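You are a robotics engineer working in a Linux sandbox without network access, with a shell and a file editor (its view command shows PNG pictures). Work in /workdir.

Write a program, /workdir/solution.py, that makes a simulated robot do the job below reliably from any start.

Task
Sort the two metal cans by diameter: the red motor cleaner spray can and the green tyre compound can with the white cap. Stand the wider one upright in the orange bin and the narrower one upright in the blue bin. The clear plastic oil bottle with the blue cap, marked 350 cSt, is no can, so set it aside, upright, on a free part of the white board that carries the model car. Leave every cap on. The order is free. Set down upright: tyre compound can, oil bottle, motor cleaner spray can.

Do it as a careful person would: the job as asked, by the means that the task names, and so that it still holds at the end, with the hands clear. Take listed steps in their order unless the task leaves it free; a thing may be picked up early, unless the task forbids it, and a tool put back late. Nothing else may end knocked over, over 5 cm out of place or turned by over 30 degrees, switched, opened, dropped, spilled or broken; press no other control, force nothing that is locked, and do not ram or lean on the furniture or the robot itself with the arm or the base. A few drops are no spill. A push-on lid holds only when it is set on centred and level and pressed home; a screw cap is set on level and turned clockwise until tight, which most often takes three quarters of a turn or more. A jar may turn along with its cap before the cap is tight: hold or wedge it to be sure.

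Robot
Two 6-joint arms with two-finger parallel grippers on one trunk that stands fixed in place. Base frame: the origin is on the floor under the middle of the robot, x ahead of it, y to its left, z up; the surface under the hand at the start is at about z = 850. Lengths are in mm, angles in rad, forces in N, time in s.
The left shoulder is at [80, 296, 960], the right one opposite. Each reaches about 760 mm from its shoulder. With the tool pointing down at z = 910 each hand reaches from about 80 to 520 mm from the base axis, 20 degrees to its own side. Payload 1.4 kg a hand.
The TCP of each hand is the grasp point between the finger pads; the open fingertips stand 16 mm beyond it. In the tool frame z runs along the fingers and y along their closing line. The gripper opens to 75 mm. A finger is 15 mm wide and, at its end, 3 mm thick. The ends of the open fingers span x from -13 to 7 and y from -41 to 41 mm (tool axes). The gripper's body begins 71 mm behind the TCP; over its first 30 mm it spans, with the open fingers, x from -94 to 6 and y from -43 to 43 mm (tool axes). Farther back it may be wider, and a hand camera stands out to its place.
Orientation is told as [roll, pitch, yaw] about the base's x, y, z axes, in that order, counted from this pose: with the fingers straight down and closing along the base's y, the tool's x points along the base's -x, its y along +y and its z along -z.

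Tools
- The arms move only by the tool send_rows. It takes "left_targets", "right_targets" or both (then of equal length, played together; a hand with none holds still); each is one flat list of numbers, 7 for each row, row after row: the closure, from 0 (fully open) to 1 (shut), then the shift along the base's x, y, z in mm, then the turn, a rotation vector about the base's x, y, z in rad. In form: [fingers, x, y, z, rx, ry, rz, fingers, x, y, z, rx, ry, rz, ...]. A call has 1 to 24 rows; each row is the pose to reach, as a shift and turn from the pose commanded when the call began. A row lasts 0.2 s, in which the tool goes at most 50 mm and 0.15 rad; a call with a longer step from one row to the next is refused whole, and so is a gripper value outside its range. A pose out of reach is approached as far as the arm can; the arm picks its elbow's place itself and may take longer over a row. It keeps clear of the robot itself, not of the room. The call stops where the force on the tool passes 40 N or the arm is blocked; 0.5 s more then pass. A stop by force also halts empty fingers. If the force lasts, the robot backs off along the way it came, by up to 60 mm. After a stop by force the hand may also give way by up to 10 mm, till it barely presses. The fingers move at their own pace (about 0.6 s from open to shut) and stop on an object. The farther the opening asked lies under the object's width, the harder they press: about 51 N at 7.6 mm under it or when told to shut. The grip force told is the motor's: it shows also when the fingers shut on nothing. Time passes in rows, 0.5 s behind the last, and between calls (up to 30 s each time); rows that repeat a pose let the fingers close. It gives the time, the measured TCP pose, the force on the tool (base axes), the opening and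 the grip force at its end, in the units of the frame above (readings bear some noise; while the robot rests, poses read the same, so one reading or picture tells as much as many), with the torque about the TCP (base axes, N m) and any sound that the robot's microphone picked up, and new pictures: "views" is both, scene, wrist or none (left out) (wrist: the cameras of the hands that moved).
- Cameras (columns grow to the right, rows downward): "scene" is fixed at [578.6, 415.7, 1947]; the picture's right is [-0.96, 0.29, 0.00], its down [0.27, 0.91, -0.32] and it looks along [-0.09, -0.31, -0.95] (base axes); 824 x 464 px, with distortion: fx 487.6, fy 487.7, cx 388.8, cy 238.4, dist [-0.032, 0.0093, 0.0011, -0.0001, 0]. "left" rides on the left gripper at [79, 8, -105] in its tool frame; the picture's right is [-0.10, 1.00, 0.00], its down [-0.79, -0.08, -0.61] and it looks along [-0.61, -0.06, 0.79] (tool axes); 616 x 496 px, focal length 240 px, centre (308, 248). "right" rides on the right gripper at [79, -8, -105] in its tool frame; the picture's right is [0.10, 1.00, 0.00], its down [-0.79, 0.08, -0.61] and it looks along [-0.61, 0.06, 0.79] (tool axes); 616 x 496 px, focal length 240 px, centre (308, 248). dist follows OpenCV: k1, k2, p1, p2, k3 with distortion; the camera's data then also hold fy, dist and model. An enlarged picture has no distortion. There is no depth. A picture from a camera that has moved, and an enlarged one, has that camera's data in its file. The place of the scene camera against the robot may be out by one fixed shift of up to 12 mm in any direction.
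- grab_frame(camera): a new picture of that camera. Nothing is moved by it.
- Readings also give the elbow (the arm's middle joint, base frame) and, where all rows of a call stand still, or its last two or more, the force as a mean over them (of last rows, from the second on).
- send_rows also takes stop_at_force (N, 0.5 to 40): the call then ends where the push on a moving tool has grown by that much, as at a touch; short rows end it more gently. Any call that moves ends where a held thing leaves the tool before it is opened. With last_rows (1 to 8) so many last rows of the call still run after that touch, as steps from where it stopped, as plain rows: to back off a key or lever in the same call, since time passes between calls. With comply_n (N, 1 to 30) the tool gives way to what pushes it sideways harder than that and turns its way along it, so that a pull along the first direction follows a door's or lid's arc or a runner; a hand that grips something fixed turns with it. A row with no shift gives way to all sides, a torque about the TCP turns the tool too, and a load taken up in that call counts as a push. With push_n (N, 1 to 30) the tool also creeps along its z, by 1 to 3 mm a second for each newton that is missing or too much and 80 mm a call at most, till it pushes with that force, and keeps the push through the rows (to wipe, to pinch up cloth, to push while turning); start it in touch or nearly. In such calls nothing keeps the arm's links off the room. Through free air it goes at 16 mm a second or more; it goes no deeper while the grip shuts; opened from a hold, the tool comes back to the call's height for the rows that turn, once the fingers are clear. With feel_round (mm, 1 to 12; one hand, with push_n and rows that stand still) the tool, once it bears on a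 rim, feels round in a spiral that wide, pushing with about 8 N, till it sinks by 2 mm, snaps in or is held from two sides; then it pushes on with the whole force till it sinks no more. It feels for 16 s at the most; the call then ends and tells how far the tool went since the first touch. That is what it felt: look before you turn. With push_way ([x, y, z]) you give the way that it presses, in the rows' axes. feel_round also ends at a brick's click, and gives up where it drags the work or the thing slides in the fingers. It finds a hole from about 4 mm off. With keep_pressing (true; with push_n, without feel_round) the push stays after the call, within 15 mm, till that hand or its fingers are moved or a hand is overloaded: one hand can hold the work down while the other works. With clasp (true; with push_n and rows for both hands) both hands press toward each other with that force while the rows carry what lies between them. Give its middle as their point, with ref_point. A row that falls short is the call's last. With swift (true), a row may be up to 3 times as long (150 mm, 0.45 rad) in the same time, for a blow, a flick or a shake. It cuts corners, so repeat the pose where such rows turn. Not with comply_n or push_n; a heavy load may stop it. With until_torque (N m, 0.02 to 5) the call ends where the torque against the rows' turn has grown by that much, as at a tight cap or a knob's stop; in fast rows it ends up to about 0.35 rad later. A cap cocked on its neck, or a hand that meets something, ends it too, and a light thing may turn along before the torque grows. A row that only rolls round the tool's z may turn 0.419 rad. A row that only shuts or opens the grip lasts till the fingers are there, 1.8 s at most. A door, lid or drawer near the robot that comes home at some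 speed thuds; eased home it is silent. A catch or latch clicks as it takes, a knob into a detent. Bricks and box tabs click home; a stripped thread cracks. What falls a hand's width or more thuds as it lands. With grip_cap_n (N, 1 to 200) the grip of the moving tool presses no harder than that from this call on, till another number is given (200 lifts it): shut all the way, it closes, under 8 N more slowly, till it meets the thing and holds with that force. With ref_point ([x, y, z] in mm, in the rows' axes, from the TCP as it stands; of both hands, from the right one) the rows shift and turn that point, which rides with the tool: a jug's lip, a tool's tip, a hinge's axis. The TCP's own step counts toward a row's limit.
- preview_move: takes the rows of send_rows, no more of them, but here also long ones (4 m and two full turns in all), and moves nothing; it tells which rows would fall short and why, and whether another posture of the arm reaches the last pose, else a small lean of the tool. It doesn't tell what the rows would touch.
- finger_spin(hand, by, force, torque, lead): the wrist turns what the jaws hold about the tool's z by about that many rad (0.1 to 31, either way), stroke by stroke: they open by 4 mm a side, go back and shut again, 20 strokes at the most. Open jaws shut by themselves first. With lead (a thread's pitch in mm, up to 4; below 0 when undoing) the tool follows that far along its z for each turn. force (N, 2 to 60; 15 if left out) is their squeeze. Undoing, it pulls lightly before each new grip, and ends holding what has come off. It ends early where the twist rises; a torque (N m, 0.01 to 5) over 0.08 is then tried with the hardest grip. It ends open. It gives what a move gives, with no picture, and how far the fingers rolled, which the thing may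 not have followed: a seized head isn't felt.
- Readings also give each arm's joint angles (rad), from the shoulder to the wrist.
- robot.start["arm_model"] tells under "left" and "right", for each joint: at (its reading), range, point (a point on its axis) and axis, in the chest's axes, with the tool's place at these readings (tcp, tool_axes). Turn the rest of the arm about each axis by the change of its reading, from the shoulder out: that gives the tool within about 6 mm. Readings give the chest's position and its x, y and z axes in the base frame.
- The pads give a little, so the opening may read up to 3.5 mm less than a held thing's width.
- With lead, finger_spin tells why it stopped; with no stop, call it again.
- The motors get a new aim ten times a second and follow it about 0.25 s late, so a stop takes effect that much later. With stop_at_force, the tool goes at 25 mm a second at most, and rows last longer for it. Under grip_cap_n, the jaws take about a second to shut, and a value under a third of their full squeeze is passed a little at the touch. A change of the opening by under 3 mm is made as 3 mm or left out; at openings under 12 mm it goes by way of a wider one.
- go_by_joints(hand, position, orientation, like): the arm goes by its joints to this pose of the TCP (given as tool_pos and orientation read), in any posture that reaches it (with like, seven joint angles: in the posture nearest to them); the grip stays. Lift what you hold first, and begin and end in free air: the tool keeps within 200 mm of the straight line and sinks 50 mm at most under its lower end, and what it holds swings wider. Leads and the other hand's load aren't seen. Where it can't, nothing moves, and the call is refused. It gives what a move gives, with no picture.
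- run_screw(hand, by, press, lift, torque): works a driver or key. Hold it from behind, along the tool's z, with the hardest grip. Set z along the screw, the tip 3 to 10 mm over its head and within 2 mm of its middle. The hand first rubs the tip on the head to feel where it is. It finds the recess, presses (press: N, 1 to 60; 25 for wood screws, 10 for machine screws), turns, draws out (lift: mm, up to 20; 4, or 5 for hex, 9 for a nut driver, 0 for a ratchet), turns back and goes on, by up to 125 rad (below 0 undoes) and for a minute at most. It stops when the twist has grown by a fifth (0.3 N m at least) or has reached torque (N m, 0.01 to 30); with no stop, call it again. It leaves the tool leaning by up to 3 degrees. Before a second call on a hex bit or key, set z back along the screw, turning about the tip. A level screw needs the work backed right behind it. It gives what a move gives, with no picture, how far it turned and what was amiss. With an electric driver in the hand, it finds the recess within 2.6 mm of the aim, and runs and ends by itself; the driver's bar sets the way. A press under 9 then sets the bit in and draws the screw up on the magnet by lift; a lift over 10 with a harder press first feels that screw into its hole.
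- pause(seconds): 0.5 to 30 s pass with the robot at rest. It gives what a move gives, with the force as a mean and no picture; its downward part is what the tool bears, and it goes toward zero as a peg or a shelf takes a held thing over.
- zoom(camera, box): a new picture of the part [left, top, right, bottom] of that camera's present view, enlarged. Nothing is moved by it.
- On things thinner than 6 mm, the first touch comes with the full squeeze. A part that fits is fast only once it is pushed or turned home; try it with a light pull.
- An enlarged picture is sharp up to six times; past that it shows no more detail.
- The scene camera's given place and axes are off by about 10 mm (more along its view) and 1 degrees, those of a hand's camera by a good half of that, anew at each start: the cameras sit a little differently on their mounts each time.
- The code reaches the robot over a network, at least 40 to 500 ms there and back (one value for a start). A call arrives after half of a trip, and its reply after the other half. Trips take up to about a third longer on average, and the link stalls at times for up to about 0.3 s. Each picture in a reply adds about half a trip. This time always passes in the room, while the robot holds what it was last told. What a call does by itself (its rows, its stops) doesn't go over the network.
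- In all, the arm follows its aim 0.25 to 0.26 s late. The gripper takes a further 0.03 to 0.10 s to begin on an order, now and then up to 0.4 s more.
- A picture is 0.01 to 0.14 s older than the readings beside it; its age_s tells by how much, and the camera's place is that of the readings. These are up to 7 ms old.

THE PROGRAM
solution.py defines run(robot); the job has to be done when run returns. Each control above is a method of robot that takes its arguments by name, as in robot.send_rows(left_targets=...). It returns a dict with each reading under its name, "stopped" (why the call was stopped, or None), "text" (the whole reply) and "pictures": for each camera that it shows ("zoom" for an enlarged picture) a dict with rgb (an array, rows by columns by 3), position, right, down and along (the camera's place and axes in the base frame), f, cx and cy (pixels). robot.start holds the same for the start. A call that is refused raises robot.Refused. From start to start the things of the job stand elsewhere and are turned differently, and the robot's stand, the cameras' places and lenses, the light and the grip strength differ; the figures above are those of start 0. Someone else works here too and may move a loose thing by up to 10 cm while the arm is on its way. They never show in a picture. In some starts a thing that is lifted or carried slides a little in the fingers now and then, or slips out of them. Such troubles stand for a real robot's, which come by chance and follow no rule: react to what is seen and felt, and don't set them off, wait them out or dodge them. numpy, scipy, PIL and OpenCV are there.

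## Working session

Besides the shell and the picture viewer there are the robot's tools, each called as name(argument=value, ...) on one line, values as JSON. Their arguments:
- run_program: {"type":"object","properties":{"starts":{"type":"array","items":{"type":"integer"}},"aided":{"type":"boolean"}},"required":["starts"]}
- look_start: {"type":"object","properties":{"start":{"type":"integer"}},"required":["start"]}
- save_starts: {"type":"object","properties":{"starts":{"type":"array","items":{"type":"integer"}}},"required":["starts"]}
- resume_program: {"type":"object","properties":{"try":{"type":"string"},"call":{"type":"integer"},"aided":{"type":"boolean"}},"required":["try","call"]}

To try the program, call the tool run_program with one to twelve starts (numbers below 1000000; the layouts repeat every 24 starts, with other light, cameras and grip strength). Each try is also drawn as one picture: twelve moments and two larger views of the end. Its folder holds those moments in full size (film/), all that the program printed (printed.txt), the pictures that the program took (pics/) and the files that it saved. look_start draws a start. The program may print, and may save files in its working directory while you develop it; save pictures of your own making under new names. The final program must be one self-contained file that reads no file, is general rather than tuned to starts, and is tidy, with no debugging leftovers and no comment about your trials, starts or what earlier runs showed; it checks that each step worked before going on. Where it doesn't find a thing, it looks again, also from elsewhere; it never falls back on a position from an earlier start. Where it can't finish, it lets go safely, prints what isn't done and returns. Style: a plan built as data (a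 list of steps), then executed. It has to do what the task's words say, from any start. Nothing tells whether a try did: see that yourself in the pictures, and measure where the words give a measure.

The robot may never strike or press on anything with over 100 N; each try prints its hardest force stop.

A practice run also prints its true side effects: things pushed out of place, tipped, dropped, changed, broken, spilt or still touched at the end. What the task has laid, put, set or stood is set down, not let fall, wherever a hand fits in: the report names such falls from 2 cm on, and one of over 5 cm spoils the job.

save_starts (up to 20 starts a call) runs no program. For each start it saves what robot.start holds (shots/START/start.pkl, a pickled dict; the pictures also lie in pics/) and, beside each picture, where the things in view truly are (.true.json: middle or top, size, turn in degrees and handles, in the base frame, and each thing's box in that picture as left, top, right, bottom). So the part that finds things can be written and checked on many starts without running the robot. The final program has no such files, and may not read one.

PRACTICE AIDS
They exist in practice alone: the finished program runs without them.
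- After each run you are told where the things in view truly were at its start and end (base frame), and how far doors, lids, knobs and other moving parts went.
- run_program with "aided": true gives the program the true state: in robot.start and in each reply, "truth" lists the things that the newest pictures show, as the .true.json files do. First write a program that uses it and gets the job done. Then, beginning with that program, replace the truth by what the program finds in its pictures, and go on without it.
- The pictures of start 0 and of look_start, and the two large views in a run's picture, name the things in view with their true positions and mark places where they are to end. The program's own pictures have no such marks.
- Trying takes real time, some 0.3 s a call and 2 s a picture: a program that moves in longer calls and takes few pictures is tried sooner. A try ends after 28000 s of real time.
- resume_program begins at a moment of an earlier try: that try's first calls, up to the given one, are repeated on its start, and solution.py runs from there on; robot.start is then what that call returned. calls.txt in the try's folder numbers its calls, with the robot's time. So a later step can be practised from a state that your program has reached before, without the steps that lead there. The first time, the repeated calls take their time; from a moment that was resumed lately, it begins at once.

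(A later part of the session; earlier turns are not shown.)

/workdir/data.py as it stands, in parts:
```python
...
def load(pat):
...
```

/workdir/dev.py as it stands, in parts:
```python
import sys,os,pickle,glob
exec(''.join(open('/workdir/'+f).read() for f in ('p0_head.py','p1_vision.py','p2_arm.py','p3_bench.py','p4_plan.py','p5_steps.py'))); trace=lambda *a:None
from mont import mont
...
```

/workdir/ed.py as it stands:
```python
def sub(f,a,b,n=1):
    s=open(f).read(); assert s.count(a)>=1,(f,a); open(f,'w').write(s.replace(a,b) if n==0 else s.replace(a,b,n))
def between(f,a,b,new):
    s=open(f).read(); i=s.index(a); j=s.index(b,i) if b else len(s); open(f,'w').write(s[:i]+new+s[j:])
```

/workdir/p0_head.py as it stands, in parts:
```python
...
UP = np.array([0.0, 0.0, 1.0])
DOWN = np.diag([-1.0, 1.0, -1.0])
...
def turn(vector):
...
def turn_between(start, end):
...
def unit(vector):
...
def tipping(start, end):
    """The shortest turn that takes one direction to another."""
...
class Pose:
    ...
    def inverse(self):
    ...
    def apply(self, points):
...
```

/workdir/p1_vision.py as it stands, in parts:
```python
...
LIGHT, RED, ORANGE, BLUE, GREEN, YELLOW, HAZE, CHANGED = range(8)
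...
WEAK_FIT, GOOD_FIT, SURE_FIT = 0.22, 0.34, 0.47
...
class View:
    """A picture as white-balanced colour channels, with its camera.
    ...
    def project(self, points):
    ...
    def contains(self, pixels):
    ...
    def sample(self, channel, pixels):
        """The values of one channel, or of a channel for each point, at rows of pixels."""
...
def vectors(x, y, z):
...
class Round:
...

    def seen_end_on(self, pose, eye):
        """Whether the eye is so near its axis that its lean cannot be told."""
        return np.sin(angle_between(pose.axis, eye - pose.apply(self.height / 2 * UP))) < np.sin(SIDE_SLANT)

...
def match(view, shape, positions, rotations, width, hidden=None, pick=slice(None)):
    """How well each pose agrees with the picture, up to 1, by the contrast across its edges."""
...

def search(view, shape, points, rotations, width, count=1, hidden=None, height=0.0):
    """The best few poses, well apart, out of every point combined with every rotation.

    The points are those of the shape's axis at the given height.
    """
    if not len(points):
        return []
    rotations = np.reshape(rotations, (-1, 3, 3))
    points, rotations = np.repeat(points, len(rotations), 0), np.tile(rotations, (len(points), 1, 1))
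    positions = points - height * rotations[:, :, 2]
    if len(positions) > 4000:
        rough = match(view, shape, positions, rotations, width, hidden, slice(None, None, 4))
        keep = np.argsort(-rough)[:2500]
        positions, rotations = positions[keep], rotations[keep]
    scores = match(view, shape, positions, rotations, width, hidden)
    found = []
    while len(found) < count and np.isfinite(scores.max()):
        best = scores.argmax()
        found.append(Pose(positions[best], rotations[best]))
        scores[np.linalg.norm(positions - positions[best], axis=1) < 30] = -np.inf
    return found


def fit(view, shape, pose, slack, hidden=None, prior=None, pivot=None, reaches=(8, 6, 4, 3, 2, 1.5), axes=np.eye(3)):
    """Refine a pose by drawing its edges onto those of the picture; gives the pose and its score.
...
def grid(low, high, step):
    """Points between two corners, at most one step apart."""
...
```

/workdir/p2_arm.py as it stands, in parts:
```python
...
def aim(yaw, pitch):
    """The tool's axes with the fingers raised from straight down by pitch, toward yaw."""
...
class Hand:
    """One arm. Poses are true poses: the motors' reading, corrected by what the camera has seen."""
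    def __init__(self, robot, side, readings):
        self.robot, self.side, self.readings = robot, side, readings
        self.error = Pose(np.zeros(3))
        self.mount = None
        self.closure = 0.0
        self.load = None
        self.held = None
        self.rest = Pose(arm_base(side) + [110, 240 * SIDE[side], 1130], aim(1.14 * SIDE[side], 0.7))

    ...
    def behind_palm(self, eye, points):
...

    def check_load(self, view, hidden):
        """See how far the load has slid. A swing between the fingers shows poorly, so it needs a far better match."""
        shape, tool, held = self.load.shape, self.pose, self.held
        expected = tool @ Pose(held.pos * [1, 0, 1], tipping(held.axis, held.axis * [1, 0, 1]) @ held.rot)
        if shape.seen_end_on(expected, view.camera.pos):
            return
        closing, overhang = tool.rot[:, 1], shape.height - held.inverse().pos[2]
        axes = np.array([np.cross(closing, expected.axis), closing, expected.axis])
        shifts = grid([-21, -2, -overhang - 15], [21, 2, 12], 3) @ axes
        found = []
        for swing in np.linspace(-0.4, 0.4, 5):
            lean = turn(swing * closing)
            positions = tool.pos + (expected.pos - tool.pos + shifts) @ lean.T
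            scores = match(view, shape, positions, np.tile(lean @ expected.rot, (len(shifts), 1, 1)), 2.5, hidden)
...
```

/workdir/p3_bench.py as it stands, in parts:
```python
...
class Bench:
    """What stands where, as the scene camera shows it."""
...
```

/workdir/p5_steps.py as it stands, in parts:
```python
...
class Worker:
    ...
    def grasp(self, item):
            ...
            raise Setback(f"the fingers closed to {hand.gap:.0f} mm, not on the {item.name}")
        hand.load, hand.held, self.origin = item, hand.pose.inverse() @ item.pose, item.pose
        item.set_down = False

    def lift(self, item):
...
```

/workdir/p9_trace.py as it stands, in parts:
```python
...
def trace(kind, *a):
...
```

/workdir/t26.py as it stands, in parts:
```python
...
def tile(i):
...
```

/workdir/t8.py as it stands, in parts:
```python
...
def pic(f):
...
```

```bash
cd /workdir && cp p2_arm.py old1/p2_before_pattern.py && cat > /tmp/e1.py <<'EOF'
from ed import *
sub('p1_vision.py','''    def seen_end_on(self''','''    def wall(self, eye):
        """Rows of twelve points on the side of its wall that faces the eye."""
        angle, z = np.meshgrid(np.arctan2(eye[1], eye[0]) + np.linspace(-0.8, 0.8, 12), np.arange(4, self.shoulder, 2))
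        return vectors(self.radius * np.cos(angle), self.radius * np.sin(angle), z)

    def seen_end_on(self''')
sub('p1_vision.py','''def search(view, shape''','''def patterns(view, wall, positions, rotations):
    """What is printed on a wall at each pose: the steps in brightness up four strips of it, as a unit vector."""
    points = wall.reshape(-1, 3) @ rotations.transpose(0, 2, 1).astype(np.float32) + positions[:, None].astype(np.float32)
    light = np.log(view.sample(LIGHT, view.project(points)) + 0.1).reshape(len(points), -1, 4, 3).mean(3)
    return unit(np.tanh(2 * (light[:, 2:] - light[:, :-2])).reshape(len(points), -1))


def search(view, shape''')
sub('p2_arm.py','''        self.load = None
        self.held = None
''','''        self.load, self.held = None, None
        self.wall, self.pattern = None, None
''')
between('p2_arm.py','    def check_load(self',None,'''    def take(self, item):
        """Note how a container sits in the shut fingers, and what its wall looks like from the hand."""
        pose, view = item.pose, self.view()
        wall = item.shape.wall(pose.inverse().apply(view.camera.pos))
        points = pose.apply(wall)
        self.wall = wall[(view.contains(view.project(points)) & ~self.behind_palm(view.camera.pos, points)).all(1)]
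        self.pattern, = patterns(view, self.wall, pose.pos[None], pose.rot[None])
        self.load, self.held = item, self.pose.inverse() @ pose

    def check_load(self, view, hidden):
        """See how far the load has slid, by its edges and its print.

        A swing between the fingers shows poorly, so it needs a far better match.
        """
        shape, tool, held = self.load.shape, self.pose, self.held
        expected = tool @ Pose(held.pos * [1, 0, 1], tipping(held.axis, held.axis * [1, 0, 1]) @ held.rot)
        if shape.seen_end_on(expected, view.camera.pos):
            return
        closing, overhang = tool.rot[:, 1], shape.height - held.inverse().pos[2]
        axes = np.array([np.cross(closing, expected.axis), closing, expected.axis])
        shifts = grid([-21, -2, -overhang - 15], [21, 2, 12], 3) @ axes
        found = []
        for swing in np.linspace(-0.4, 0.4, 5):
            lean = turn(swing * closing)
            positions = tool.pos + (expected.pos - tool.pos + shifts) @ lean.T
            rotations = np.tile(lean @ expected.rot, (len(shifts), 1, 1))
            scores = (match(view, shape, positions, rotations, 2.5, hidden)
                      + patterns(view, self.wall, positions, rotations) @ self.pattern) / 2
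            found.append((scores.max() - 0.8 * abs(swing), Pose(positions[scores.argmax()], rotations[0])))
        score, guess = max(found, key=lambda result: result[0])
        seen, _ = fit(view, shape, guess, [8, 8, 8, 0.06, 0.012, 0.01], hidden, pivot=tool.pos,
                      reaches=(4, 3, 2, 1.5), axes=axes)
        trace("load", self.load, seen, score, view, self)
        if score > GOOD_FIT and not shape.seen_end_on(seen, view.camera.pos):
            self.held = tool.inverse() @ Pose(seen.pos, tipping(expected.axis, seen.axis) @ expected.rot)


''')
sub('p5_steps.py','''        hand.load, hand.held, self.origin = item, hand.pose.inverse() @ item.pose, item.pose
        item.set_down = False
''','''        hand.take(item)
        self.origin, item.set_down = item.pose, False
''')
EOF
PYTHONPATH=. python3 /tmp/e1.py && cat > t30.py <<'EOF'
from t8 import *
import dev,time
from multiprocessing import Pool
cv2.setNumThreads(1)
cam=lambda c: Pose(np.array(c['position'],float),np.column_stack([c[x] for x in ('right','down','along')]))
A=pickle.load(open('loads2.pkl','rb'))
def one(a):
    B=dev.Bench(None); item=next(i for i in B.items if i.name==a['name']); M=Pose(*a['M'])
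    t=Pose(np.array([400.,0,950]),aim(0.7,a['pitch']))
    H=dev.Hand(None,'left',{'left_tool_pos':t.pos,'left_orientation':Rotation.from_matrix(t.rot@DOWN).as_euler('xyz')})
    V=lambda c: View(c,t@M@cam(c).inverse())
    c0=pic(a['ref']); v=V(c0); e=t@Pose(a['h']*UP,aim(0,a['pitch'])).inverse()
    hid=lambda P: H.behind_palm(v.camera.pos,P)
    g,=search(v,item.shape,e.pos+grid([-6]*3,[6]*3,2),e.rot,2.5,1,hid)
    item.pose,_=fit(v,item.shape,g,[4,4,4,.02,.02,.01],hid,prior=e,pivot=t.pos,reaches=(4,3,2,1.5))
    H.view=lambda: v; H.take(item); out=[]; log=[]
    dev.trace=lambda k,*x: log.append(x[2])
    mid=lambda: H.held.apply(item.shape.height*0.47*UP); m0=mid(); r0=H.held.rot
    intool=lambda c,p: (M@cam(c).inverse()).apply(p)
    for f,tr,l in a['loads']:
        c=pic(f); v=V(c); log.append(-1); H.check_load(v,hid)
        d=mid()-m0; td=intool(c,tr)-intool(c0,a['true0']) if tr is not None and a['true0'] is not None else np.full(3,np.nan)
        out.append((f[5:-5],a['name'][:3],a['h'],log[-1],np.linalg.norm(d),np.linalg.norm(td),np.linalg.norm(d-td),np.degrees(np.linalg.norm(turn_between(r0,H.held.rot))),H.hold))
    return out
if __name__=='__main__':
    R=[r for o in Pool(2).map(one,A) for r in o]; pickle.dump(R,open('/tmp/R.pkl','wb'))
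    for n in ('mot','tyr','oil'):
        X=np.array([r[3:] for r in R if r[1]==n]); print(n,len(X),'score',np.percentile(X[:,0],[0,2,10,50]).round(2).tolist(),'err',np.nanpercentile(X[:,3],[50,90,98,100]),'turn',np.percentile(X[:,4],[50,90,98,100]))
    for r in R:
        if r[6]>13 or r[3]<0.4 or r[7]>8 or (np.isnan(r[6]) and r[4]>8 and 0): print(r[0],r[1],np.round(r[2:],2).tolist())
EOF
time OMP_NUM_THREADS=1 OPENBLAS_NUM_THREADS=1 python3 t30.py
```

```text
mot 356 score [0.63, 0.69, 0.74, 0.83] err [198.9 267.8 321.9 382.6] turn [0.3 1.1 2.4 4.3]
tyr 308 score [0.26, 0.41, 0.53, 0.8] err [181.9 257.2 300.3 362.9] turn [0.3 0.9 1.3 2.2]
oil 224 score [0.16, 0.61, 0.66, 0.76] err [156.8 313.7 332.4 336. ] turn [0.4 1.2 1.9 3. ]
014_start13/pics/068_left mot [122.1, 0.89, 2.29, 95.07, 94.17, 0.42, 47.25]
014_start13/pics/071_left mot [122.1, 0.89, 2.31, 229.45, 230.47, 0.38, 47.29]
014_start13/pics/075_left mot [122.1, 0.88, 2.2, 209.03, 209.96, 0.3, 47.38]
014_start13/pics/077_left mot [122.1, 0.82, 2.32, 210.64, 210.79, 0.46, 47.02]
014_start13/pics/079_left mot [122.1, 0.88, 2.34, 214.2, 214.44, 0.37, 46.99]
014_start13/pics/082_left mot [122.1, 0.85, 2.24, 198.4, 198.89, 0.35, 47.12]
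014_start13/pics/084_left mot [122.1, 0.81, 2.47, 184.67, 185.6, 0.57, 46.85]
014_start13/pics/117_right tyr [54.0, 0.76, 2.43, 90.4, 89.36, 0.3, 31.88]
014_start13/pics/120_right tyr [54.0, 0.77, 2.43, 207.87, 208.15, 0.48, 32.0]
014_start13/pics/123_right tyr [54.0, 0.76, 3.11, 163.83, 163.99, 0.28, 30.39]
014_start13/pics/126_right tyr [54.0, 0.79, 3.09, 150.41, 151.08, 0.21, 30.25]
014_start13/pics/128_right tyr [54.0, 0.5, 3.87, 144.49, 142.65, 0.19, 31.0]
014_start13/pics/158_left oil [64.0, 0.84, 22.86, 87.08, 64.36, 0.06, 3.72]
014_start15/pics/066_right mot [122.1, 0.75, 3.55, 301.84, 299.23, 0.5, 47.94]
014_start15/pics/070_right mot [122.1, 0.87, 3.54, 215.15, 212.7, 0.64, 47.74]
014_start15/pics/073_right mot [122.1, 0.87, 3.49, 151.03, 148.34, 0.7, 47.76]
014_start15/pics/075_right mot [122.1, 0.73, 3.44, 109.96, 107.64, 0.97, 47.82]
014_start15/pics/078_right mot [122.1, 0.72, 3.44, 106.71, 104.37, 1.0, 47.85]
014_start15/pics/109_right oil [64.0, 0.81, 0.4, 87.03, 87.38, 0.33, 27.04]
014_start15/pics/111_right oil [64.0, 0.76, 0.37, 157.05, 157.2, 0.48, 26.99]
014_start15/pics/114_right oil [64.0, 0.78, 0.46, 153.95, 154.38, 0.54, 27.22]
014_start15/pics/116_right oil [64.0, 0.78, 0.59, 155.6, 156.13, 0.38, 27.26]
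014_start15/pics/118_right oil [64.0, 0.78, 0.58, 155.85, 156.34, 0.31, 27.23]
014_start15/pics/150_right tyr [54.0, 0.8, 0.76, 89.94, 90.47, 0.48, 31.95]
014_start15/pics/154_right tyr [54.0, 0.85, 0.77, 230.06, 229.93, 0.46, 31.86]
014_start15/pics/156_right tyr [54.0, 0.8, 0.6, 200.23, 199.89, 0.47, 31.29]
014_start16/pics/068_left mot [122.0, 0.89, 0.43, 190.94, 190.79, 0.15, 53.19]
014_start16/pics/072_left mot [122.0, 0.88, 6.11, 324.49, 321.62, 0.02, 46.24]
014_start16/pics/076_left mot [122.0, 0.89, 6.06, 256.71, 253.74, 0.1, 46.28]
014_start16/pics/078_left mot [122.0, 0.89, 5.98, 237.45, 235.04, 0.26, 46.32]
014_start16/pics/081_left mot [122.0, 0.77, 5.9, 226.01, 224.03, 0.53, 46.35]
014_start16/pics/114_right tyr [54.1, 0.8, 2.01, 94.0, 93.3, 0.2, 30.23]
014_start16/pics/118_right tyr [54.1, 0.81, 2.1, 248.59, 249.67, 0.08, 30.05]
014_start16/pics/120_right tyr [54.1, 0.8, 2.0, 190.99, 192.12, 0.22, 30.15]
014_start16/pics/123_right tyr [54.1, 0.79, 2.11, 183.51, 185.03, 0.36, 30.02]
014_start16/pics/125_right tyr [54.1, 0.53, 1.63, 178.45, 179.43, 0.74, 30.74]
014_start16/pics/155_right oil [64.0, 0.74, 2.46, 89.46, 88.07, 0.17, 25.76]
014_start17/pics/066_left mot [122.0, 0.85, 2.87, 181.03, 180.63, 0.08, 53.28]
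014_start17/pics/068_left mot [122.0, 0.84, 2.79, 295.87, 296.03, 0.09, 53.29]
014_start17/pics/072_left mot [122.0, 0.82, 2.73, 237.24, 237.88, 0.08, 53.39]
014_start17/pics/074_left mot [122.0, 0.81, 2.72, 235.85, 236.54, 0.11, 53.42]
014_start17/pics/077_left mot [122.0, 0.79, 2.77, 216.81, 217.55, 0.23, 53.44]
014_start17/pics/079_left mot [122.0, 0.69, 2.84, 204.67, 205.51, 0.54, 53.41]
014_start17/pics/117_right tyr [54.0, 0.81, 0.22, 117.16, 117.03, 0.18, 23.22]
014_start17/pics/119_right tyr [54.0, 0.81, 0.41, 284.11, 284.49, 0.36, 23.14]
014_start17/pics/122_right tyr [54.0, 0.8, 0.55, 284.23, 284.75, 0.34, 23.04]
014_start17/pics/124_right tyr [54.0, 0.8, 0.66, 239.64, 240.3, 0.31, 22.98]
014_start17/pics/127_right tyr [54.0, 0.8, 0.69, 233.34, 234.02, 0.27, 22.97]
014_start17/pics/129_right tyr [54.0, 0.76, 1.15, 218.82, 219.96, 0.36, 22.68]
014_start17/pics/132_right tyr [54.0, 0.58, 0.63, 208.51, 207.9, 0.39, 24.26]
014_start17/pics/166_left oil [64.0, 0.7, 3.11, 87.58, 85.85, 0.46, 28.67]
014_start17/pics/170_left oil [64.0, 0.76, 3.07, 165.81, 164.96, 0.13, 28.74]
014_start17/pics/173_left oil [64.0, 0.77, 2.77, 157.39, 156.32, 0.17, 29.06]
014_start18/pics/067_left mot [122.1, 0.8, 2.17, 195.49, 195.4, 0.25, 52.73]
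014_start18/pics/071_left mot [122.1, 0.89, 2.12, 382.17, 382.63, 0.27, 52.8]
014_start18/pics/074_left mot [122.1, 0.87, 2.11, 308.57, 309.25, 0.39, 52.89]
014_start18/pics/076_left mot [122.1, 0.87, 2.2, 307.71, 308.5, 0.31, 52.84]
014_start18/pics/079_left mot [122.1, 0.86, 2.4, 294.01, 294.95, 0.48, 52.69]
014_start18/pics/081_left mot [122.1, 0.79, 2.25, 282.68, 283.61, 0.65, 52.76]
014_start18/pics/114_right tyr [54.0, 0.84, 0.93, 97.27, 97.28, 0.26, 28.78]
014_start18/pics/118_right tyr [54.0, 0.87, 0.99, 240.54, 240.54, 0.32, 28.85]
014_start18/pics/120_right tyr [54.0, 0.87, 1.04, 186.69, 187.13, 0.47, 28.65]
014_start18/pics/123_right tyr [54.0, 0.86, 1.39, 175.8, 176.89, 0.68, 28.29]
014_start18/pics/126_right tyr [54.0, 0.57, 1.1, 168.66, 168.96, 0.82, 29.17]
014_start18/pics/158_right oil [64.1, 0.78, 0.54, 87.11, 87.32, 0.55, 24.83]
014_start6/pics/066_left mot [122.0, 0.88, 1.16, 142.36, 142.17, 0.11, 50.14]
014_start6/pics/069_left mot [122.0, 0.89, 1.05, 281.34, 281.09, 0.21, 50.52]
014_start6/pics/074_left mot [122.0, 0.82, 1.25, 234.14, 233.83, 0.22, 50.11]
014_start6/pics/076_left mot [122.0, 0.86, 1.25, 236.48, 236.15, 0.21, 50.16]
014_start6/pics/079_left mot [122.0, 0.85, 1.18, 218.78, 218.64, 0.27, 49.98]
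014_start6/pics/081_left mot [122.0, 0.75, 1.21, 202.27, 202.17, 0.36, 50.09]
014_start6/pics/117_right tyr [54.0, 0.87, 0.53, 88.71, 88.91, 0.4, 24.82]
014_start6/pics/121_right tyr [54.0, 0.89, 0.73, 207.31, 208.01, 0.25, 24.65]
014_start6/pics/123_right tyr [54.0, 0.9, 0.96, 154.94, 155.77, 0.2, 24.5]
014_start6/pics/126_right tyr [54.0, 0.88, 1.03, 143.43, 144.33, 0.27, 24.53]
014_start6/pics/128_right tyr [54.0, 0.6, 1.08, 138.02, 138.85, 0.25, 24.61]
014_start6/pics/158_right oil [64.1, 0.8, 1.83, 88.06, 88.54, 0.33, 24.76]
014_start6/pics/162_right oil [64.1, 0.79, 1.79, 209.87, 209.69, 0.2, 24.77]
014_start6/pics/164_right oil [64.1, 0.8, 1.67, 217.53, 216.59, 0.22, 24.85]
015_start0/pics/066_left mot [122.0, 0.85, 1.62, 172.37, 173.74, 0.06, 49.31]
015_start0/pics/068_left mot [122.0, 0.81, 1.61, 194.36, 195.2, 0.24, 49.05]
015_start0/pics/071_left mot [122.0, 0.79, 1.64, 174.13, 174.18, 0.18, 49.06]
015_start0/pics/073_left mot [122.0, 0.8, 1.62, 173.53, 173.53, 0.07, 49.27]
015_start0/pics/076_left mot [122.0, 0.79, 1.6, 148.36, 148.27, 0.16, 49.26]
015_start0/pics/078_left mot [122.0, 0.68, 1.64, 128.96, 128.73, 0.4, 49.36]
015_start0/pics/114_right tyr [54.1, 0.83, 1.75, 107.9, 107.1, 0.45, 25.43]
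015_start0/pics/117_right tyr [54.1, 0.86, 1.54, 236.39, 235.06, 0.37, 25.27]
015_start0/pics/119_right tyr [54.1, 0.82, 1.4, 183.08, 182.17, 0.53, 25.03]
015_start0/pics/122_right tyr [54.1, 0.83, 1.33, 178.08, 177.45, 0.72, 24.9]
015_start0/pics/124_right tyr [54.1, 0.83, 1.4, 167.26, 167.06, 0.98, 24.64]
015_start0/pics/127_right tyr [54.1, 0.6, 1.29, 159.74, 159.59, 1.25, 24.8]
015_start0/pics/158_left oil [64.1, 0.81, 1.72, 84.36, 84.09, 0.09, 26.87]
015_start0/pics/162_left oil [64.1, 0.82, 1.8, 207.43, 205.93, 0.08, 26.92]
015_start14/pics/067_left mot [122.1, 0.8, 31.58, 169.06, 152.28, 0.12, 3.38]
015_start14/pics/070_left mot [122.1, 0.76, 33.22, 244.86, 238.85, 1.2, 0.45]
015_start14/pics/074_left mot [122.1, 0.72, 33.1, 237.68, 229.63, 1.44, 0.25]
015_start14/pics/076_left mot [122.1, 0.71, 33.02, 238.24, 229.39, 1.58, 0.04]
015_start14/pics/079_left mot [122.1, 0.72, 33.02, 213.72, 208.44, 1.6, -0.08]
015_start14/pics/081_left mot [122.1, 0.75, 33.07, 201.62, 198.99, 1.6, -0.21]
015_start14/pics/146_left oil [64.1, 0.8, 5.68, 85.88, 80.4, 0.12, 26.1]
015_start14/pics/149_left oil [64.1, 0.77, 5.69, 297.26, 294.68, 0.3, 25.91]
015_start14/pics/151_left oil [64.1, 0.78, 5.67, 312.5, 310.82, 0.43, 25.92]
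015_start14/pics/153_left oil [64.1, 0.79, 5.59, 316.3, 314.97, 0.53, 25.97]
015_start14/pics/156_left oil [64.1, 0.79, 5.61, 317.42, 316.03, 0.52, 25.9]
015_start19/pics/068_left mot [122.1, 0.85, 0.46, 178.58, 178.53, 0.13, 51.99]
015_start19/pics/071_left mot [122.1, 0.83, 0.22, 236.74, 236.86, 0.05, 52.05]
015_start19/pics/075_left mot [122.1, 0.82, 0.22, 193.86, 194.02, 0.11, 52.12]
015_start19/pics/077_left mot [122.1, 0.8, 0.28, 195.31, 195.49, 0.13, 52.0]
015_start19/pics/080_left mot [122.1, 0.81, 0.32, 173.6, 173.84, 0.22, 52.14]
015_start19/pics/082_left mot [122.1, 0.79, 0.39, 158.75, 159.12, 0.3, 51.96]
015_start19/pics/131_right tyr [54.0, 0.8, 0.49, 102.82, 102.67, 0.19, 25.44]
015_start19/pics/133_right tyr [54.0, 0.85, 0.51, 253.85, 254.14, 0.28, 25.34]
015_start19/pics/137_right tyr [54.0, 0.86, 0.94, 196.47, 197.38, 0.43, 24.99]
015_start19/pics/139_right tyr [54.0, 0.84, 1.52, 184.7, 186.21, 0.54, 24.68]
015_start19/pics/142_right tyr [54.0, 0.56, 1.95, 183.09, 184.95, 0.71, 24.27]
015_start19/pics/173_left oil [64.1, 0.79, 2.6, 85.47, 85.77, 0.24, 23.98]
015_start19/pics/177_left oil [64.1, 0.8, 2.69, 227.31, 225.93, 0.32, 24.06]
015_start2/pics/070_left mot [122.1, 0.78, 24.79, 194.3, 178.34, 0.75, 11.8]
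015_start2/pics/074_left mot [122.1, 0.69, 27.61, 331.43, 333.59, 2.05, 5.04]
015_start2/pics/077_left mot [122.1, 0.72, 27.44, 269.66, 271.94, 2.46, 4.51]
015_start2/pics/079_left mot [122.1, 0.73, 27.42, 245.42, 250.8, 2.57, 4.37]
015_start2/pics/082_left mot [122.1, 0.71, 27.66, 232.86, 240.69, 2.31, 4.3]
015_start2/pics/114_right tyr [54.0, 0.8, 1.12, 91.07, 90.69, 0.02, 31.02]
015_start2/pics/116_right tyr [54.0, 0.79, 1.39, 229.48, 230.51, 0.25, 30.77]
015_start2/pics/120_right tyr [54.0, 0.81, 1.49, 199.02, 200.4, 0.11, 30.68]
015_start2/pics/122_right tyr [54.0, 0.78, 1.47, 190.08, 191.52, 0.18, 30.67]
015_start2/pics/125_right tyr [54.0, 0.54, 1.28, 181.41, 181.58, 0.59, 32.24]
015_start2/pics/157_left oil [64.1, 0.74, 3.19, 95.36, 94.88, 1.31, 22.43]
015_start2/pics/161_left oil [64.1, 0.78, 3.46, 213.13, 215.21, 1.24, 22.27]
015_start20/pics/069_left mot [121.9, 0.85, 3.24, 157.28, 157.06, 0.57, 46.25]
015_start20/pics/071_left mot [121.9, 0.86, 3.15, 247.88, 250.24, 0.57, 46.36]
015_start20/pics/075_left mot [121.9, 0.82, 3.24, 196.84, 199.23, 0.57, 46.27]
015_start20/pics/077_left mot [121.9, 0.82, 3.26, 195.17, 197.6, 0.59, 46.23]
015_start20/pics/080_left mot [121.9, 0.82, 3.24, 175.48, 178.18, 0.66, 46.24]
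015_start20/pics/082_left mot [121.9, 0.81, 3.39, 162.5, 165.55, 0.72, 46.08]
015_start20/pics/162_left oil [64.1, 0.76, 2.35, 88.84, 90.54, 0.4, 24.32]
015_start20/pics/165_left oil [64.1, 0.77, 2.47, 202.2, 201.79, 0.47, 24.15]
015_start20/pics/167_left oil [64.1, 0.79, 2.06, 216.67, 215.84, 0.37, 24.33]
015_start20/pics/169_left oil [64.1, 0.82, 1.33, 222.61, 222.46, 0.1, 24.84]
015_start20/pics/226_right tyr [31.7, 0.4, 4.04, 62.61, 62.75, 0.5, 47.05]
015_start20/pics/231_right tyr [31.7, 0.36, 6.53, 36.65, 30.85, 0.13, 47.15]
015_start20/pics/234_right tyr [31.7, 0.35, 7.28, 38.75, 38.64, 1.75, 46.92]
015_start20/pics/236_right tyr [31.7, 0.37, 7.89, 33.85, 35.8, 2.17, 46.49]
015_start20/pics/238_right tyr [31.7, 0.35, 8.56, 34.97, 35.01, 0.9, 44.92]
015_start20/pics/241_right tyr [31.7, 0.36, 8.27, 34.82, 37.22, 0.11, 44.61]
015_start21/pics/068_left mot [122.1, 0.78, 1.05, 176.39, 176.43, 0.27, 52.63]
015_start21/pics/072_left mot [122.1, 0.88, 1.01, 339.19, 339.78, 0.31, 52.63]
015_start21/pics/075_left mot [122.1, 0.87, 1.06, 265.51, 266.26, 0.61, 52.59]
015_start21/pics/077_left mot [122.1, 0.87, 1.1, 265.82, 266.61, 0.58, 52.53]
015_start21/pics/080_left mot [122.1, 0.86, 1.05, 249.58, 250.46, 0.67, 52.61]
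015_start21/pics/082_left mot [122.1, 0.82, 1.18, 234.61, 235.61, 0.78, 52.56]
015_start21/pics/113_right tyr [54.0, 0.7, 1.71, 90.85, 89.79, 0.44, 30.31]
015_start21/pics/115_right tyr [54.0, 0.68, 1.97, 197.08, 195.32, 0.47, 30.03]
015_start21/pics/118_right tyr [54.0, 0.67, 1.51, 140.84, 139.41, 0.47, 30.63]
015_start21/pics/120_right tyr [54.0, 0.65, 1.3, 124.7, 123.75, 0.32, 31.25]
015_start21/pics/123_right tyr [54.0, 0.58, 3.06, 120.34, 117.57, 0.47, 28.85]
015_start22/pics/069_left mot [122.0, 0.85, 1.97, 174.52, 175.55, 0.22, 49.01]
015_start22/pics/072_left mot [122.0, 0.81, 1.87, 298.41, 299.51, 0.13, 48.91]
015_start22/pics/074_left mot [122.0, 0.8, 1.9, 231.92, 232.69, 0.16, 48.98]
015_start22/pics/078_left mot [122.0, 0.82, 2.03, 229.0, 229.83, 0.09, 48.99]
015_start22/pics/080_left mot [122.0, 0.79, 1.97, 211.06, 211.95, 0.05, 48.95]
015_start22/pics/083_left mot [122.0, 0.71, 1.82, 197.94, 198.86, 0.23, 48.99]
015_start22/pics/116_left oil [64.1, 0.73, 4.28, 94.44, 92.9, 1.62, 20.1]
015_start22/pics/120_left oil [64.1, 0.77, 4.53, 133.23, 130.34, 1.89, 19.95]
015_start22/pics/123_left oil [64.1, 0.79, 4.14, 144.78, 141.38, 1.84, 20.23]
015_start22/pics/126_left oil [64.1, 0.78, 4.02, 139.63, 136.63, 1.99, 20.4]
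015_start22/pics/128_left oil [64.1, 0.79, 4.03, 139.73, 136.49, 1.75, 20.31]
015_start22/pics/163_right tyr [54.0, 0.8, 2.13, 94.03, 93.1, 0.05, 31.3]
015_start23/pics/072_left mot [122.0, 0.78, 17.15, 149.63, 137.27, 1.08, 17.8]
015_start23/pics/075_left mot [122.0, 0.76, 16.9, 256.7, 258.25, 1.85, 17.07]
015_start23/pics/078_left mot [122.0, 0.74, 16.76, 203.66, 205.77, 2.15, 16.87]
015_start23/pics/081_left mot [122.0, 0.74, 16.69, 199.82, 201.72, 2.35, 16.67]
015_start23/pics/084_left mot [122.0, 0.76, 16.65, 180.89, 184.86, 2.44, 16.7]
015_start23/pics/086_left mot [122.0, 0.77, 16.78, 169.47, 175.82, 2.33, 16.53]
015_start23/pics/118_left oil [64.0, 0.84, 17.91, 90.66, 72.87, 1.05, 8.33]
015_start23/pics/121_left oil [64.0, 0.82, 17.77, 337.9, 333.34, 1.32, 8.3]
015_start23/pics/123_left oil [64.0, 0.82, 17.74, 298.79, 296.69, 1.3, 8.24]
015_start23/pics/125_left oil [64.0, 0.82, 17.64, 287.17, 285.06, 1.18, 8.13]
015_start23/pics/128_left oil [64.0, 0.83, 17.59, 284.64, 283.68, 1.2, 8.07]
015_start23/pics/130_left oil [64.0, 0.83, 17.54, 284.09, 283.23, 1.33, 7.99]
015_start4/pics/070_left mot [122.1, 0.87, 1.08, 118.55, 118.69, 0.16, 49.14]
015_start4/pics/073_left mot [122.1, 0.84, 1.08, 217.54, 218.43, 0.13, 49.11]
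015_start4/pics/076_left mot [122.1, 0.82, 1.02, 235.88, 236.85, 0.2, 49.32]
015_start4/pics/078_left mot [122.1, 0.81, 0.93, 225.82, 226.73, 0.17, 49.39]
015_start4/pics/081_left mot [122.1, 0.8, 1.08, 219.87, 220.95, 0.12, 49.18]
015_start4/pics/115_right tyr [54.1, 0.79, 0.66, 89.27, 89.77, 0.06, 28.96]
015_start4/pics/119_right tyr [54.1, 0.85, 0.58, 251.17, 251.24, 0.14, 29.03]
015_start4/pics/123_right tyr [54.1, 0.85, 0.55, 193.15, 193.2, 0.21, 28.95]
015_start4/pics/125_right tyr [54.1, 0.81, 0.69, 186.07, 186.33, 0.23, 28.83]
015_start4/pics/128_right tyr [54.1, 0.54, 2.22, 180.14, 178.15, 0.41, 30.85]
< truncated lines 194-542 >
...8.81, 0.53, 40.27]
022_start65/pics/139_left mot [122.0, 0.79, 1.46, 153.28, 154.56, 0.54, 40.42]
022_start65/pics/176_left oil [54.1, 0.76, 8.95, 91.82, 83.13, 1.51, 24.83]
022_start66/pics/117_right tyr [36.1, 0.82, 1.19, 88.45, 88.38, 0.07, 52.35]
022_start66/pics/121_right tyr [36.1, 0.82, 1.1, 236.46, 236.38, 0.16, 52.03]
022_start66/pics/124_right tyr [36.1, 0.83, 1.15, 176.41, 176.87, 0.11, 52.37]
022_start66/pics/126_right tyr [36.1, 0.82, 1.33, 176.48, 177.36, 0.08, 52.75]
022_start66/pics/128_right tyr [36.1, 0.78, 1.14, 168.46, 169.06, 0.2, 52.41]
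022_start66/pics/131_right tyr [36.1, 0.52, 4.28, 163.73, 160.36, 0.48, 49.32]
022_start66/pics/163_left mot [122.1, 0.79, 1.35, 92.81, 92.59, 0.36, 47.43]
022_start66/pics/167_left mot [122.1, 0.86, 1.32, 281.86, 282.91, 0.51, 47.4]
022_start66/pics/169_left mot [122.1, 0.84, 1.36, 220.2, 221.16, 0.3, 47.45]
022_start66/pics/171_left mot [122.1, 0.85, 1.44, 220.47, 221.55, 0.38, 47.37]
022_start66/pics/174_left mot [122.1, 0.83, 1.38, 216.13, 217.23, 0.49, 47.38]
022_start66/pics/176_left mot [122.1, 0.68, 1.77, 210.35, 212.01, 0.51, 47.06]
022_start67/pics/073_right tyr [36.0, 0.74, 1.0, 198.23, 198.35, 0.01, 48.81]
022_start67/pics/077_right tyr [36.0, 0.79, 0.84, 338.48, 338.49, 0.15, 49.12]
022_start67/pics/080_right tyr [36.0, 0.8, 0.86, 280.54, 280.97, 0.16, 48.84]
022_start67/pics/082_right tyr [36.0, 0.77, 1.2, 262.29, 263.23, 0.19, 48.55]
022_start67/pics/085_right tyr [36.0, 0.46, 2.98, 248.66, 245.75, 0.27, 50.3]
022_start67/pics/117_left mot [122.0, 0.81, 2.01, 94.75, 94.62, 0.01, 52.33]
022_start67/pics/119_left mot [122.0, 0.82, 2.05, 187.08, 188.05, 0.06, 51.83]
022_start67/pics/122_left mot [122.0, 0.84, 1.99, 190.34, 191.83, 0.02, 51.97]
022_start67/pics/124_left mot [122.0, 0.83, 1.93, 190.09, 191.51, 0.08, 51.98]
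022_start67/pics/127_left mot [122.0, 0.81, 1.77, 183.28, 184.74, 0.16, 52.02]
022_start67/pics/129_left mot [122.0, 0.81, 1.92, 182.13, 183.87, 0.12, 51.83]
022_start67/pics/164_left oil [54.1, 0.79, 2.49, 84.62, 84.78, 0.06, 36.56]
022_start67/pics/168_left oil [54.1, 0.78, 2.36, 248.77, 250.78, 0.3, 36.59]
022_start67/pics/170_left oil [54.1, 0.76, 2.27, 262.33, 264.21, 0.22, 36.71]
023_start61/pics/075_right tyr [36.1, 0.26, 0.0, 84.22, 84.22, 0.0, 42.77]
023_start61/pics/122_right tyr [36.0, 0.66, 28.18, 82.9, 56.16, 1.33, 9.63]
023_start61/pics/123_right tyr [36.0, 0.69, 28.23, 83.06, 56.17, 1.32, 9.8]
023_start61/pics/126_right tyr [36.0, 0.69, 28.29, 67.3, 39.49, 1.26, 9.89]
023_start61/pics/173_left mot [122.1, 0.85, 0.62, 95.02, 94.44, 0.12, 50.16]
023_start61/pics/176_left mot [122.1, 0.88, 0.63, 193.88, 193.47, 0.11, 50.12]
023_start61/pics/178_left mot [122.1, 0.86, 0.69, 187.17, 186.85, 0.14, 50.23]
023_start61/pics/181_left mot [122.1, 0.85, 0.62, 184.39, 184.14, 0.2, 50.14]
023_start61/pics/184_left mot [122.1, 0.84, 0.56, 177.82, 177.63, 0.32, 50.19]
023_start61/pics/186_left mot [122.1, 0.83, 0.61, 174.93, 174.72, 0.32, 50.21]
023_start61/pics/236_left oil [44.1, 0.76, 12.12, 86.32, 74.64, 0.28, 35.13]
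023_start61/pics/239_left oil [44.1, 0.75, 12.12, 266.96, 260.92, 0.36, 35.3]
023_start61/pics/242_left oil [44.1, 0.77, 11.99, 271.44, 268.02, 0.48, 35.15]
023_start61/pics/244_left oil [44.1, 0.78, 11.91, 277.8, 274.61, 0.66, 35.27]
023_start61/pics/246_left oil [44.1, 0.79, 11.91, 274.87, 272.01, 0.8, 35.31]
023_start61/pics/248_left oil [44.1, 0.79, 11.83, 275.21, 272.36, 0.96, 35.2]
023_start68/pics/071_right tyr [36.1, 0.8, 1.95, 125.33, 124.86, 0.19, 45.8]
023_start68/pics/074_right tyr [36.1, 0.83, 2.08, 300.05, 301.6, 0.38, 45.79]
023_start68/pics/077_right tyr [36.1, 0.82, 2.14, 235.39, 237.06, 0.48, 45.76]
023_start68/pics/079_right tyr [36.1, 0.79, 2.75, 219.01, 221.59, 0.65, 45.34]
023_start68/pics/082_right tyr [36.1, 0.49, 1.41, 209.12, 210.27, 0.79, 47.03]
023_start68/pics/118_left mot [121.9, 0.86, 1.35, 98.91, 98.99, 0.66, 45.11]
023_start68/pics/120_left mot [121.9, 0.86, 1.29, 218.81, 219.29, 0.88, 44.79]
023_start68/pics/125_left mot [121.9, 0.83, 1.41, 164.16, 164.14, 0.94, 44.76]
023_start68/pics/127_left mot [121.9, 0.82, 1.43, 165.01, 165.2, 1.05, 44.59]
023_start68/pics/130_left mot [121.9, 0.81, 1.25, 159.49, 159.55, 1.07, 44.73]
023_start68/pics/132_left mot [121.9, 0.76, 1.48, 151.21, 151.73, 0.58, 44.46]
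023_start68/pics/167_left oil [44.0, 0.68, 2.33, 89.11, 89.03, 0.86, 42.95]
023_start69/pics/071_right tyr [36.0, 0.74, 0.19, 146.25, 146.41, 0.36, 46.48]
023_start69/pics/074_right tyr [36.0, 0.69, 0.2, 230.98, 230.86, 0.41, 46.75]
023_start69/pics/076_right tyr [36.0, 0.69, 0.28, 168.32, 168.58, 0.44, 46.56]
023_start69/pics/079_right tyr [36.0, 0.67, 0.87, 147.23, 148.1, 0.65, 46.15]
023_start69/pics/081_right tyr [36.0, 0.6, 1.38, 132.27, 131.88, 0.95, 48.36]
023_start69/pics/116_left mot [122.1, 0.8, 2.31, 122.08, 122.19, 0.06, 45.44]
023_start69/pics/120_left mot [122.1, 0.88, 2.18, 258.09, 259.3, 0.12, 45.64]
023_start69/pics/122_left mot [122.1, 0.87, 2.22, 202.09, 203.0, 0.15, 45.52]
023_start69/pics/125_left mot [122.1, 0.86, 2.22, 197.99, 198.81, 0.1, 45.57]
023_start69/pics/127_left mot [122.1, 0.88, 2.21, 183.29, 184.2, 0.17, 45.51]
023_start69/pics/130_left mot [122.1, 0.77, 2.24, 175.97, 176.84, 0.5, 45.65]
023_start69/pics/161_right oil [44.1, 0.66, 0.85, 84.92, 84.84, 0.08, 46.09]
023_start69/pics/165_right oil [44.1, 0.64, 0.67, 202.07, 202.48, 0.38, 45.96]
023_start70/pics/072_right tyr [36.1, 0.82, 1.3, 150.78, 150.84, 0.07, 46.92]
023_start70/pics/076_right tyr [36.1, 0.82, 1.22, 253.73, 253.93, 0.07, 46.93]
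023_start70/pics/079_right tyr [36.1, 0.81, 1.22, 227.72, 228.69, 0.15, 46.46]
023_start70/pics/081_right tyr [36.1, 0.81, 1.16, 222.38, 223.17, 0.17, 46.63]
023_start70/pics/084_right tyr [36.1, 0.78, 1.26, 208.64, 209.75, 0.33, 46.38]
023_start70/pics/086_right tyr [36.1, 0.5, 3.92, 193.87, 193.19, 0.34, 50.99]
023_start70/pics/165_left mot [122.1, 0.82, 1.06, 93.25, 93.95, 0.2, 49.03]
023_start70/pics/168_left mot [122.1, 0.75, 4.48, 194.07, 191.94, 0.45, 43.88]
023_start70/pics/171_left mot [122.1, 0.79, 4.29, 149.69, 148.54, 0.6, 43.77]
023_start70/pics/174_left mot [122.1, 0.75, 4.11, 138.26, 138.16, 0.86, 43.72]
023_start70/pics/176_left mot [122.1, 0.69, 4.13, 134.06, 134.33, 0.87, 43.66]
023_start71/pics/073_left mot [122.1, 0.86, 1.93, 119.47, 119.47, 0.3, 45.99]
023_start71/pics/076_left mot [122.1, 0.87, 1.8, 259.21, 260.0, 0.48, 46.08]
023_start71/pics/079_left mot [122.1, 0.86, 1.88, 207.53, 207.92, 0.53, 46.02]
023_start71/pics/082_left mot [122.1, 0.86, 1.75, 202.41, 202.76, 0.56, 46.06]
023_start71/pics/085_left mot [122.1, 0.86, 2.0, 188.01, 188.45, 0.43, 46.04]
023_start71/pics/087_left mot [122.1, 0.84, 2.25, 175.14, 175.98, 0.35, 45.76]
023_start71/pics/120_left oil [44.1, 0.73, 0.65, 83.21, 83.3, 0.05, 49.81]
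023_start71/pics/124_left oil [44.1, 0.67, 0.58, 332.43, 331.93, 0.18, 49.76]
023_start71/pics/126_left oil [44.1, 0.7, 0.66, 287.9, 287.65, 0.03, 49.82]
023_start71/pics/128_left oil [44.1, 0.69, 0.73, 274.43, 273.83, 0.3, 49.93]
023_start71/pics/132_left oil [44.1, 0.7, 0.87, 282.96, 282.27, 0.02, 50.06]
023_start71/pics/134_left oil [44.1, 0.72, 1.17, 283.6, 282.53, 0.19, 50.38]
023_start71/pics/167_right tyr [36.1, 0.74, 2.69, 90.78, 91.23, 0.2, 44.88]
023_start72/pics/072_left tyr [36.2, 0.79, 1.31, 223.31, 223.77, 0.27, 38.37]
023_start72/pics/075_left tyr [36.2, 0.83, 1.18, 288.21, 288.99, 0.43, 38.51]
023_start72/pics/078_left tyr [36.2, 0.84, 1.2, 249.97, 250.84, 0.48, 38.52]
023_start72/pics/080_left tyr [36.2, 0.82, 1.42, 230.4, 231.62, 0.65, 38.36]
023_start72/pics/083_left tyr [36.2, 0.55, 0.65, 208.36, 208.59, 0.84, 40.63]
023_start72/pics/115_left mot [122.1, 0.81, 1.77, 93.83, 93.92, 0.03, 49.04]
023_start72/pics/117_left mot [122.1, 0.82, 1.7, 150.37, 149.52, 0.11, 49.12]
023_start72/pics/121_left mot [122.1, 0.77, 1.8, 181.56, 179.97, 0.13, 49.17]
023_start72/pics/123_left mot [122.1, 0.68, 2.02, 171.62, 169.95, 0.1, 47.94]
023_start72/pics/126_left mot [122.1, 0.72, 2.04, 168.91, 167.13, 0.12, 48.14]
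023_start72/pics/157_left oil [44.1, 0.69, 3.19, 87.36, 87.59, 0.08, 41.1]
023_start72/pics/161_left oil [44.1, 0.7, 3.35, 200.79, 199.0, 0.1, 40.9]
023_start73/pics/069_right tyr [36.1, 0.77, 2.89, 120.68, 120.38, 0.09, 42.46]
023_start73/pics/071_right tyr [36.1, 0.84, 2.65, 256.36, 257.86, 0.05, 42.64]
023_start73/pics/075_right tyr [36.1, 0.84, 2.95, 207.94, 209.98, 0.05, 42.4]
023_start73/pics/077_right tyr [36.1, 0.83, 2.92, 205.14, 207.09, 0.04, 42.42]
023_start73/pics/080_right tyr [36.1, 0.82, 3.04, 187.69, 190.05, 0.38, 42.3]
023_start73/pics/082_right tyr [36.1, 0.51, 3.02, 172.49, 170.55, 0.03, 47.79]
023_start73/pics/115_left mot [122.1, 0.87, 0.64, 117.11, 117.22, 0.1, 50.17]
023_start73/pics/117_left mot [122.1, 0.82, 0.68, 173.44, 173.92, 0.14, 49.99]
023_start73/pics/122_left mot [122.1, 0.84, 0.56, 177.24, 177.77, 0.14, 50.08]
023_start73/pics/124_left mot [122.1, 0.84, 0.61, 180.53, 181.1, 0.17, 49.98]
023_start73/pics/127_left mot [122.1, 0.82, 0.6, 169.73, 170.3, 0.17, 50.18]
023_start73/pics/129_left mot [122.1, 0.8, 0.72, 163.15, 163.85, 0.21, 50.16]
023_start73/pics/162_left oil [44.1, 0.62, 2.28, 85.48, 84.55, 0.49, 41.57]
023_start73/pics/166_left oil [44.1, 0.74, 2.25, 231.41, 230.53, 0.28, 41.56]
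023_start74/pics/075_right tyr [36.1, 0.76, 29.67, 161.68, 134.72, 0.6, 18.92]
023_start74/pics/079_right tyr [36.1, 0.67, 34.48, 348.54, 326.56, 0.73, 15.27]
023_start74/pics/082_right tyr [36.1, 0.74, 33.93, 312.2, 291.31, 0.88, 14.92]
023_start74/pics/084_right tyr [36.1, 0.75, 33.74, 307.36, 286.52, 0.93, 14.7]
023_start74/pics/087_right tyr [36.1, 0.73, 33.71, 286.71, 267.83, 0.83, 14.6]
023_start74/pics/089_right tyr [36.1, 0.53, 32.11, 267.34, 255.38, 0.66, 12.0]
023_start74/pics/122_left mot [122.1, 0.83, 0.66, 91.77, 91.81, 0.22, 52.38]
023_start74/pics/124_left mot [122.1, 0.83, 8.22, 263.2, 260.51, 0.35, 44.45]
023_start74/pics/127_left mot [122.1, 0.82, 10.92, 230.1, 227.61, 0.4, 41.24]
023_start74/pics/130_left mot [122.1, 0.84, 10.95, 226.19, 223.29, 0.38, 41.25]
023_start74/pics/133_left mot [122.1, 0.83, 10.85, 220.57, 219.4, 0.55, 41.1]
023_start74/pics/135_left mot [122.1, 0.72, 10.66, 214.53, 214.7, 0.97, 41.07]
023_start74/pics/177_left oil [44.1, 0.61, 2.01, 85.44, 84.95, 0.23, 48.51]
023_start74/pics/181_left oil [44.1, 0.61, 5.61, 213.7, 217.32, 0.38, 42.95]
023_start76/pics/070_right tyr [36.1, 0.81, 0.64, 216.23, 216.25, 0.17, 44.84]
023_start76/pics/072_right tyr [36.1, 0.81, 0.24, 333.47, 333.5, 0.29, 45.06]
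023_start76/pics/076_right tyr [36.1, 0.81, 0.22, 283.32, 283.21, 0.35, 45.17]
023_start76/pics/078_right tyr [36.1, 0.76, 0.41, 267.44, 267.76, 0.44, 44.87]
023_start76/pics/081_right tyr [36.1, 0.51, 2.47, 254.23, 252.19, 0.52, 47.22]
023_start76/pics/113_left mot [122.1, 0.81, 1.9, 119.09, 119.12, 0.56, 49.53]
023_start76/pics/115_left mot [122.1, 0.85, 1.79, 212.55, 213.78, 0.47, 49.5]
023_start76/pics/118_left mot [122.1, 0.84, 1.52, 235.02, 235.81, 0.52, 49.74]
023_start76/pics/120_left mot [122.1, 0.85, 1.66, 232.54, 233.37, 0.5, 49.64]
023_start76/pics/122_left mot [122.1, 0.83, 1.46, 222.72, 223.49, 0.27, 49.83]
023_start76/pics/125_left mot [122.1, 0.79, 2.09, 216.14, 217.29, 0.35, 49.36]
023_start76/pics/157_left oil [44.1, 0.6, 2.18, 84.91, 84.44, 0.49, 46.14]
023_start76/pics/160_left oil [44.1, 0.7, 1.84, 283.66, 283.01, 0.1, 46.31]
023_start76/pics/162_left oil [44.1, 0.73, 1.59, 316.15, 315.95, 0.19, 46.78]
023_start77/pics/073_right tyr [36.1, 0.78, 2.96, 200.79, 200.91, 0.29, 47.62]
023_start77/pics/077_right tyr [36.1, 0.82, 3.12, 360.65, 362.87, 0.34, 47.42]
023_start77/pics/080_right tyr [36.1, 0.83, 3.45, 298.39, 301.06, 0.16, 47.1]
023_start77/pics/082_right tyr [36.1, 0.81, 3.34, 277.75, 280.44, 0.35, 47.22]
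023_start77/pics/085_right tyr [36.1, 0.51, 2.39, 266.14, 265.9, 0.75, 47.57]
023_start77/pics/119_left mot [122.1, 0.63, 43.47, 85.22, 48.64, 1.39, -7.63]
023_start77/pics/120_left mot [122.1, 0.77, 44.32, 85.0, 46.98, 2.43, -6.47]
023_start77/pics/173_left mot [122.1, 0.82, 0.29, 95.75, 95.82, 0.22, 53.47]
023_start77/pics/175_left mot [122.1, 0.79, 0.29, 214.79, 215.03, 0.38, 53.47]
023_start77/pics/180_left mot [122.1, 0.81, 0.17, 143.95, 144.12, 0.3, 53.55]
023_start77/pics/182_left mot [122.1, 0.81, 0.3, 146.22, 146.52, 0.34, 53.51]
023_start77/pics/184_left mot [122.1, 0.8, 0.21, 152.56, 152.77, 0.33, 53.5]
023_start77/pics/187_left mot [122.1, 0.79, 0.26, 145.38, 145.6, 0.32, 53.58]
023_start77/pics/189_left mot [122.1, 0.74, 0.43, 138.5, 138.9, 0.27, 53.37]
023_start77/pics/218_left oil [44.1, 0.63, 3.31, 88.42, 88.4, 0.36, 44.57]
023_start77/pics/221_left oil [44.1, 0.62, 5.77, 326.56, 328.9, 1.2, 43.47]
023_start77/pics/223_left oil [44.1, 0.62, 5.06, 333.63, 335.97, 0.96, 44.46]
023_start77/pics/226_left oil [44.1, 0.61, 5.76, 326.89, 328.82, 1.38, 43.1]
023_start77/pics/228_left oil [44.1, 0.61, 4.41, 323.37, 325.92, 1.01, 45.05]
023_start77/pics/231_left oil [44.1, 0.62, 0.14, 315.03, 315.06, 0.42, 46.69]
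023_start78/pics/071_right tyr [36.0, 0.74, 1.74, 177.77, 177.28, 0.59, 47.48]
023_start78/pics/075_right tyr [36.0, 0.85, 1.83, 218.89, 218.8, 0.1, 47.31]
023_start78/pics/078_right tyr [36.0, 0.85, 1.8, 180.23, 179.94, 0.24, 47.32]
023_start78/pics/080_right tyr [36.0, 0.85, 1.83, 157.71, 157.56, 0.47, 47.33]
023_start78/pics/083_right tyr [36.0, 0.53, 2.34, 133.24, 131.4, 0.24, 50.89]
023_start78/pics/116_left mot [122.0, 0.83, 2.46, 94.58, 94.59, 0.52, 46.69]
023_start78/pics/119_left mot [122.0, 0.88, 2.26, 203.86, 204.81, 0.65, 46.71]
023_start78/pics/121_left mot [122.0, 0.88, 2.39, 154.07, 154.43, 0.58, 46.73]
023_start78/pics/125_left mot [122.0, 0.87, 2.26, 150.22, 150.45, 0.54, 46.76]
023_start78/pics/127_left mot [122.0, 0.87, 2.31, 141.61, 141.76, 0.54, 46.78]
023_start78/pics/130_left mot [122.0, 0.72, 2.64, 136.21, 136.92, 0.65, 46.53]
023_start78/pics/161_right oil [44.1, 0.64, 1.24, 87.83, 88.77, 0.87, 43.23]
023_start78/pics/165_right oil [44.1, 0.63, 4.08, 202.49, 203.11, 1.86, 39.9]
023_start78/pics/167_right oil [44.1, 0.67, 1.6, 222.84, 222.02, 0.17, 42.56]
023_start79/pics/072_right tyr [36.0, 0.81, 1.85, 153.81, 154.14, 0.2, 49.29]
023_start79/pics/075_right tyr [36.0, 0.81, 1.84, 207.02, 208.06, 0.27, 49.33]
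023_start79/pics/079_right tyr [36.0, 0.81, 2.01, 199.54, 201.18, 0.33, 49.2]
023_start79/pics/082_right tyr [36.0, 0.79, 2.02, 183.17, 184.97, 0.4, 49.2]
023_start79/pics/084_right tyr [36.0, 0.51, 2.95, 161.54, 163.86, 0.72, 50.88]
023_start79/pics/163_left mot [121.9, 0.79, 2.81, 96.21, 96.26, 1.08, 52.5]
023_start79/pics/166_left mot [121.9, 0.83, 2.75, 125.56, 127.28, 1.13, 52.41]
023_start79/pics/169_left mot [121.9, 0.82, 2.65, 128.81, 131.22, 1.19, 52.54]
023_start79/pics/172_left mot [121.9, 0.82, 2.85, 113.95, 116.7, 1.09, 52.45]
023_start79/pics/174_left mot [121.9, 0.81, 2.94, 109.67, 112.5, 1.11, 52.38]
real	4m0.064s
user	7m4.886s
sys	0m34.905s
```

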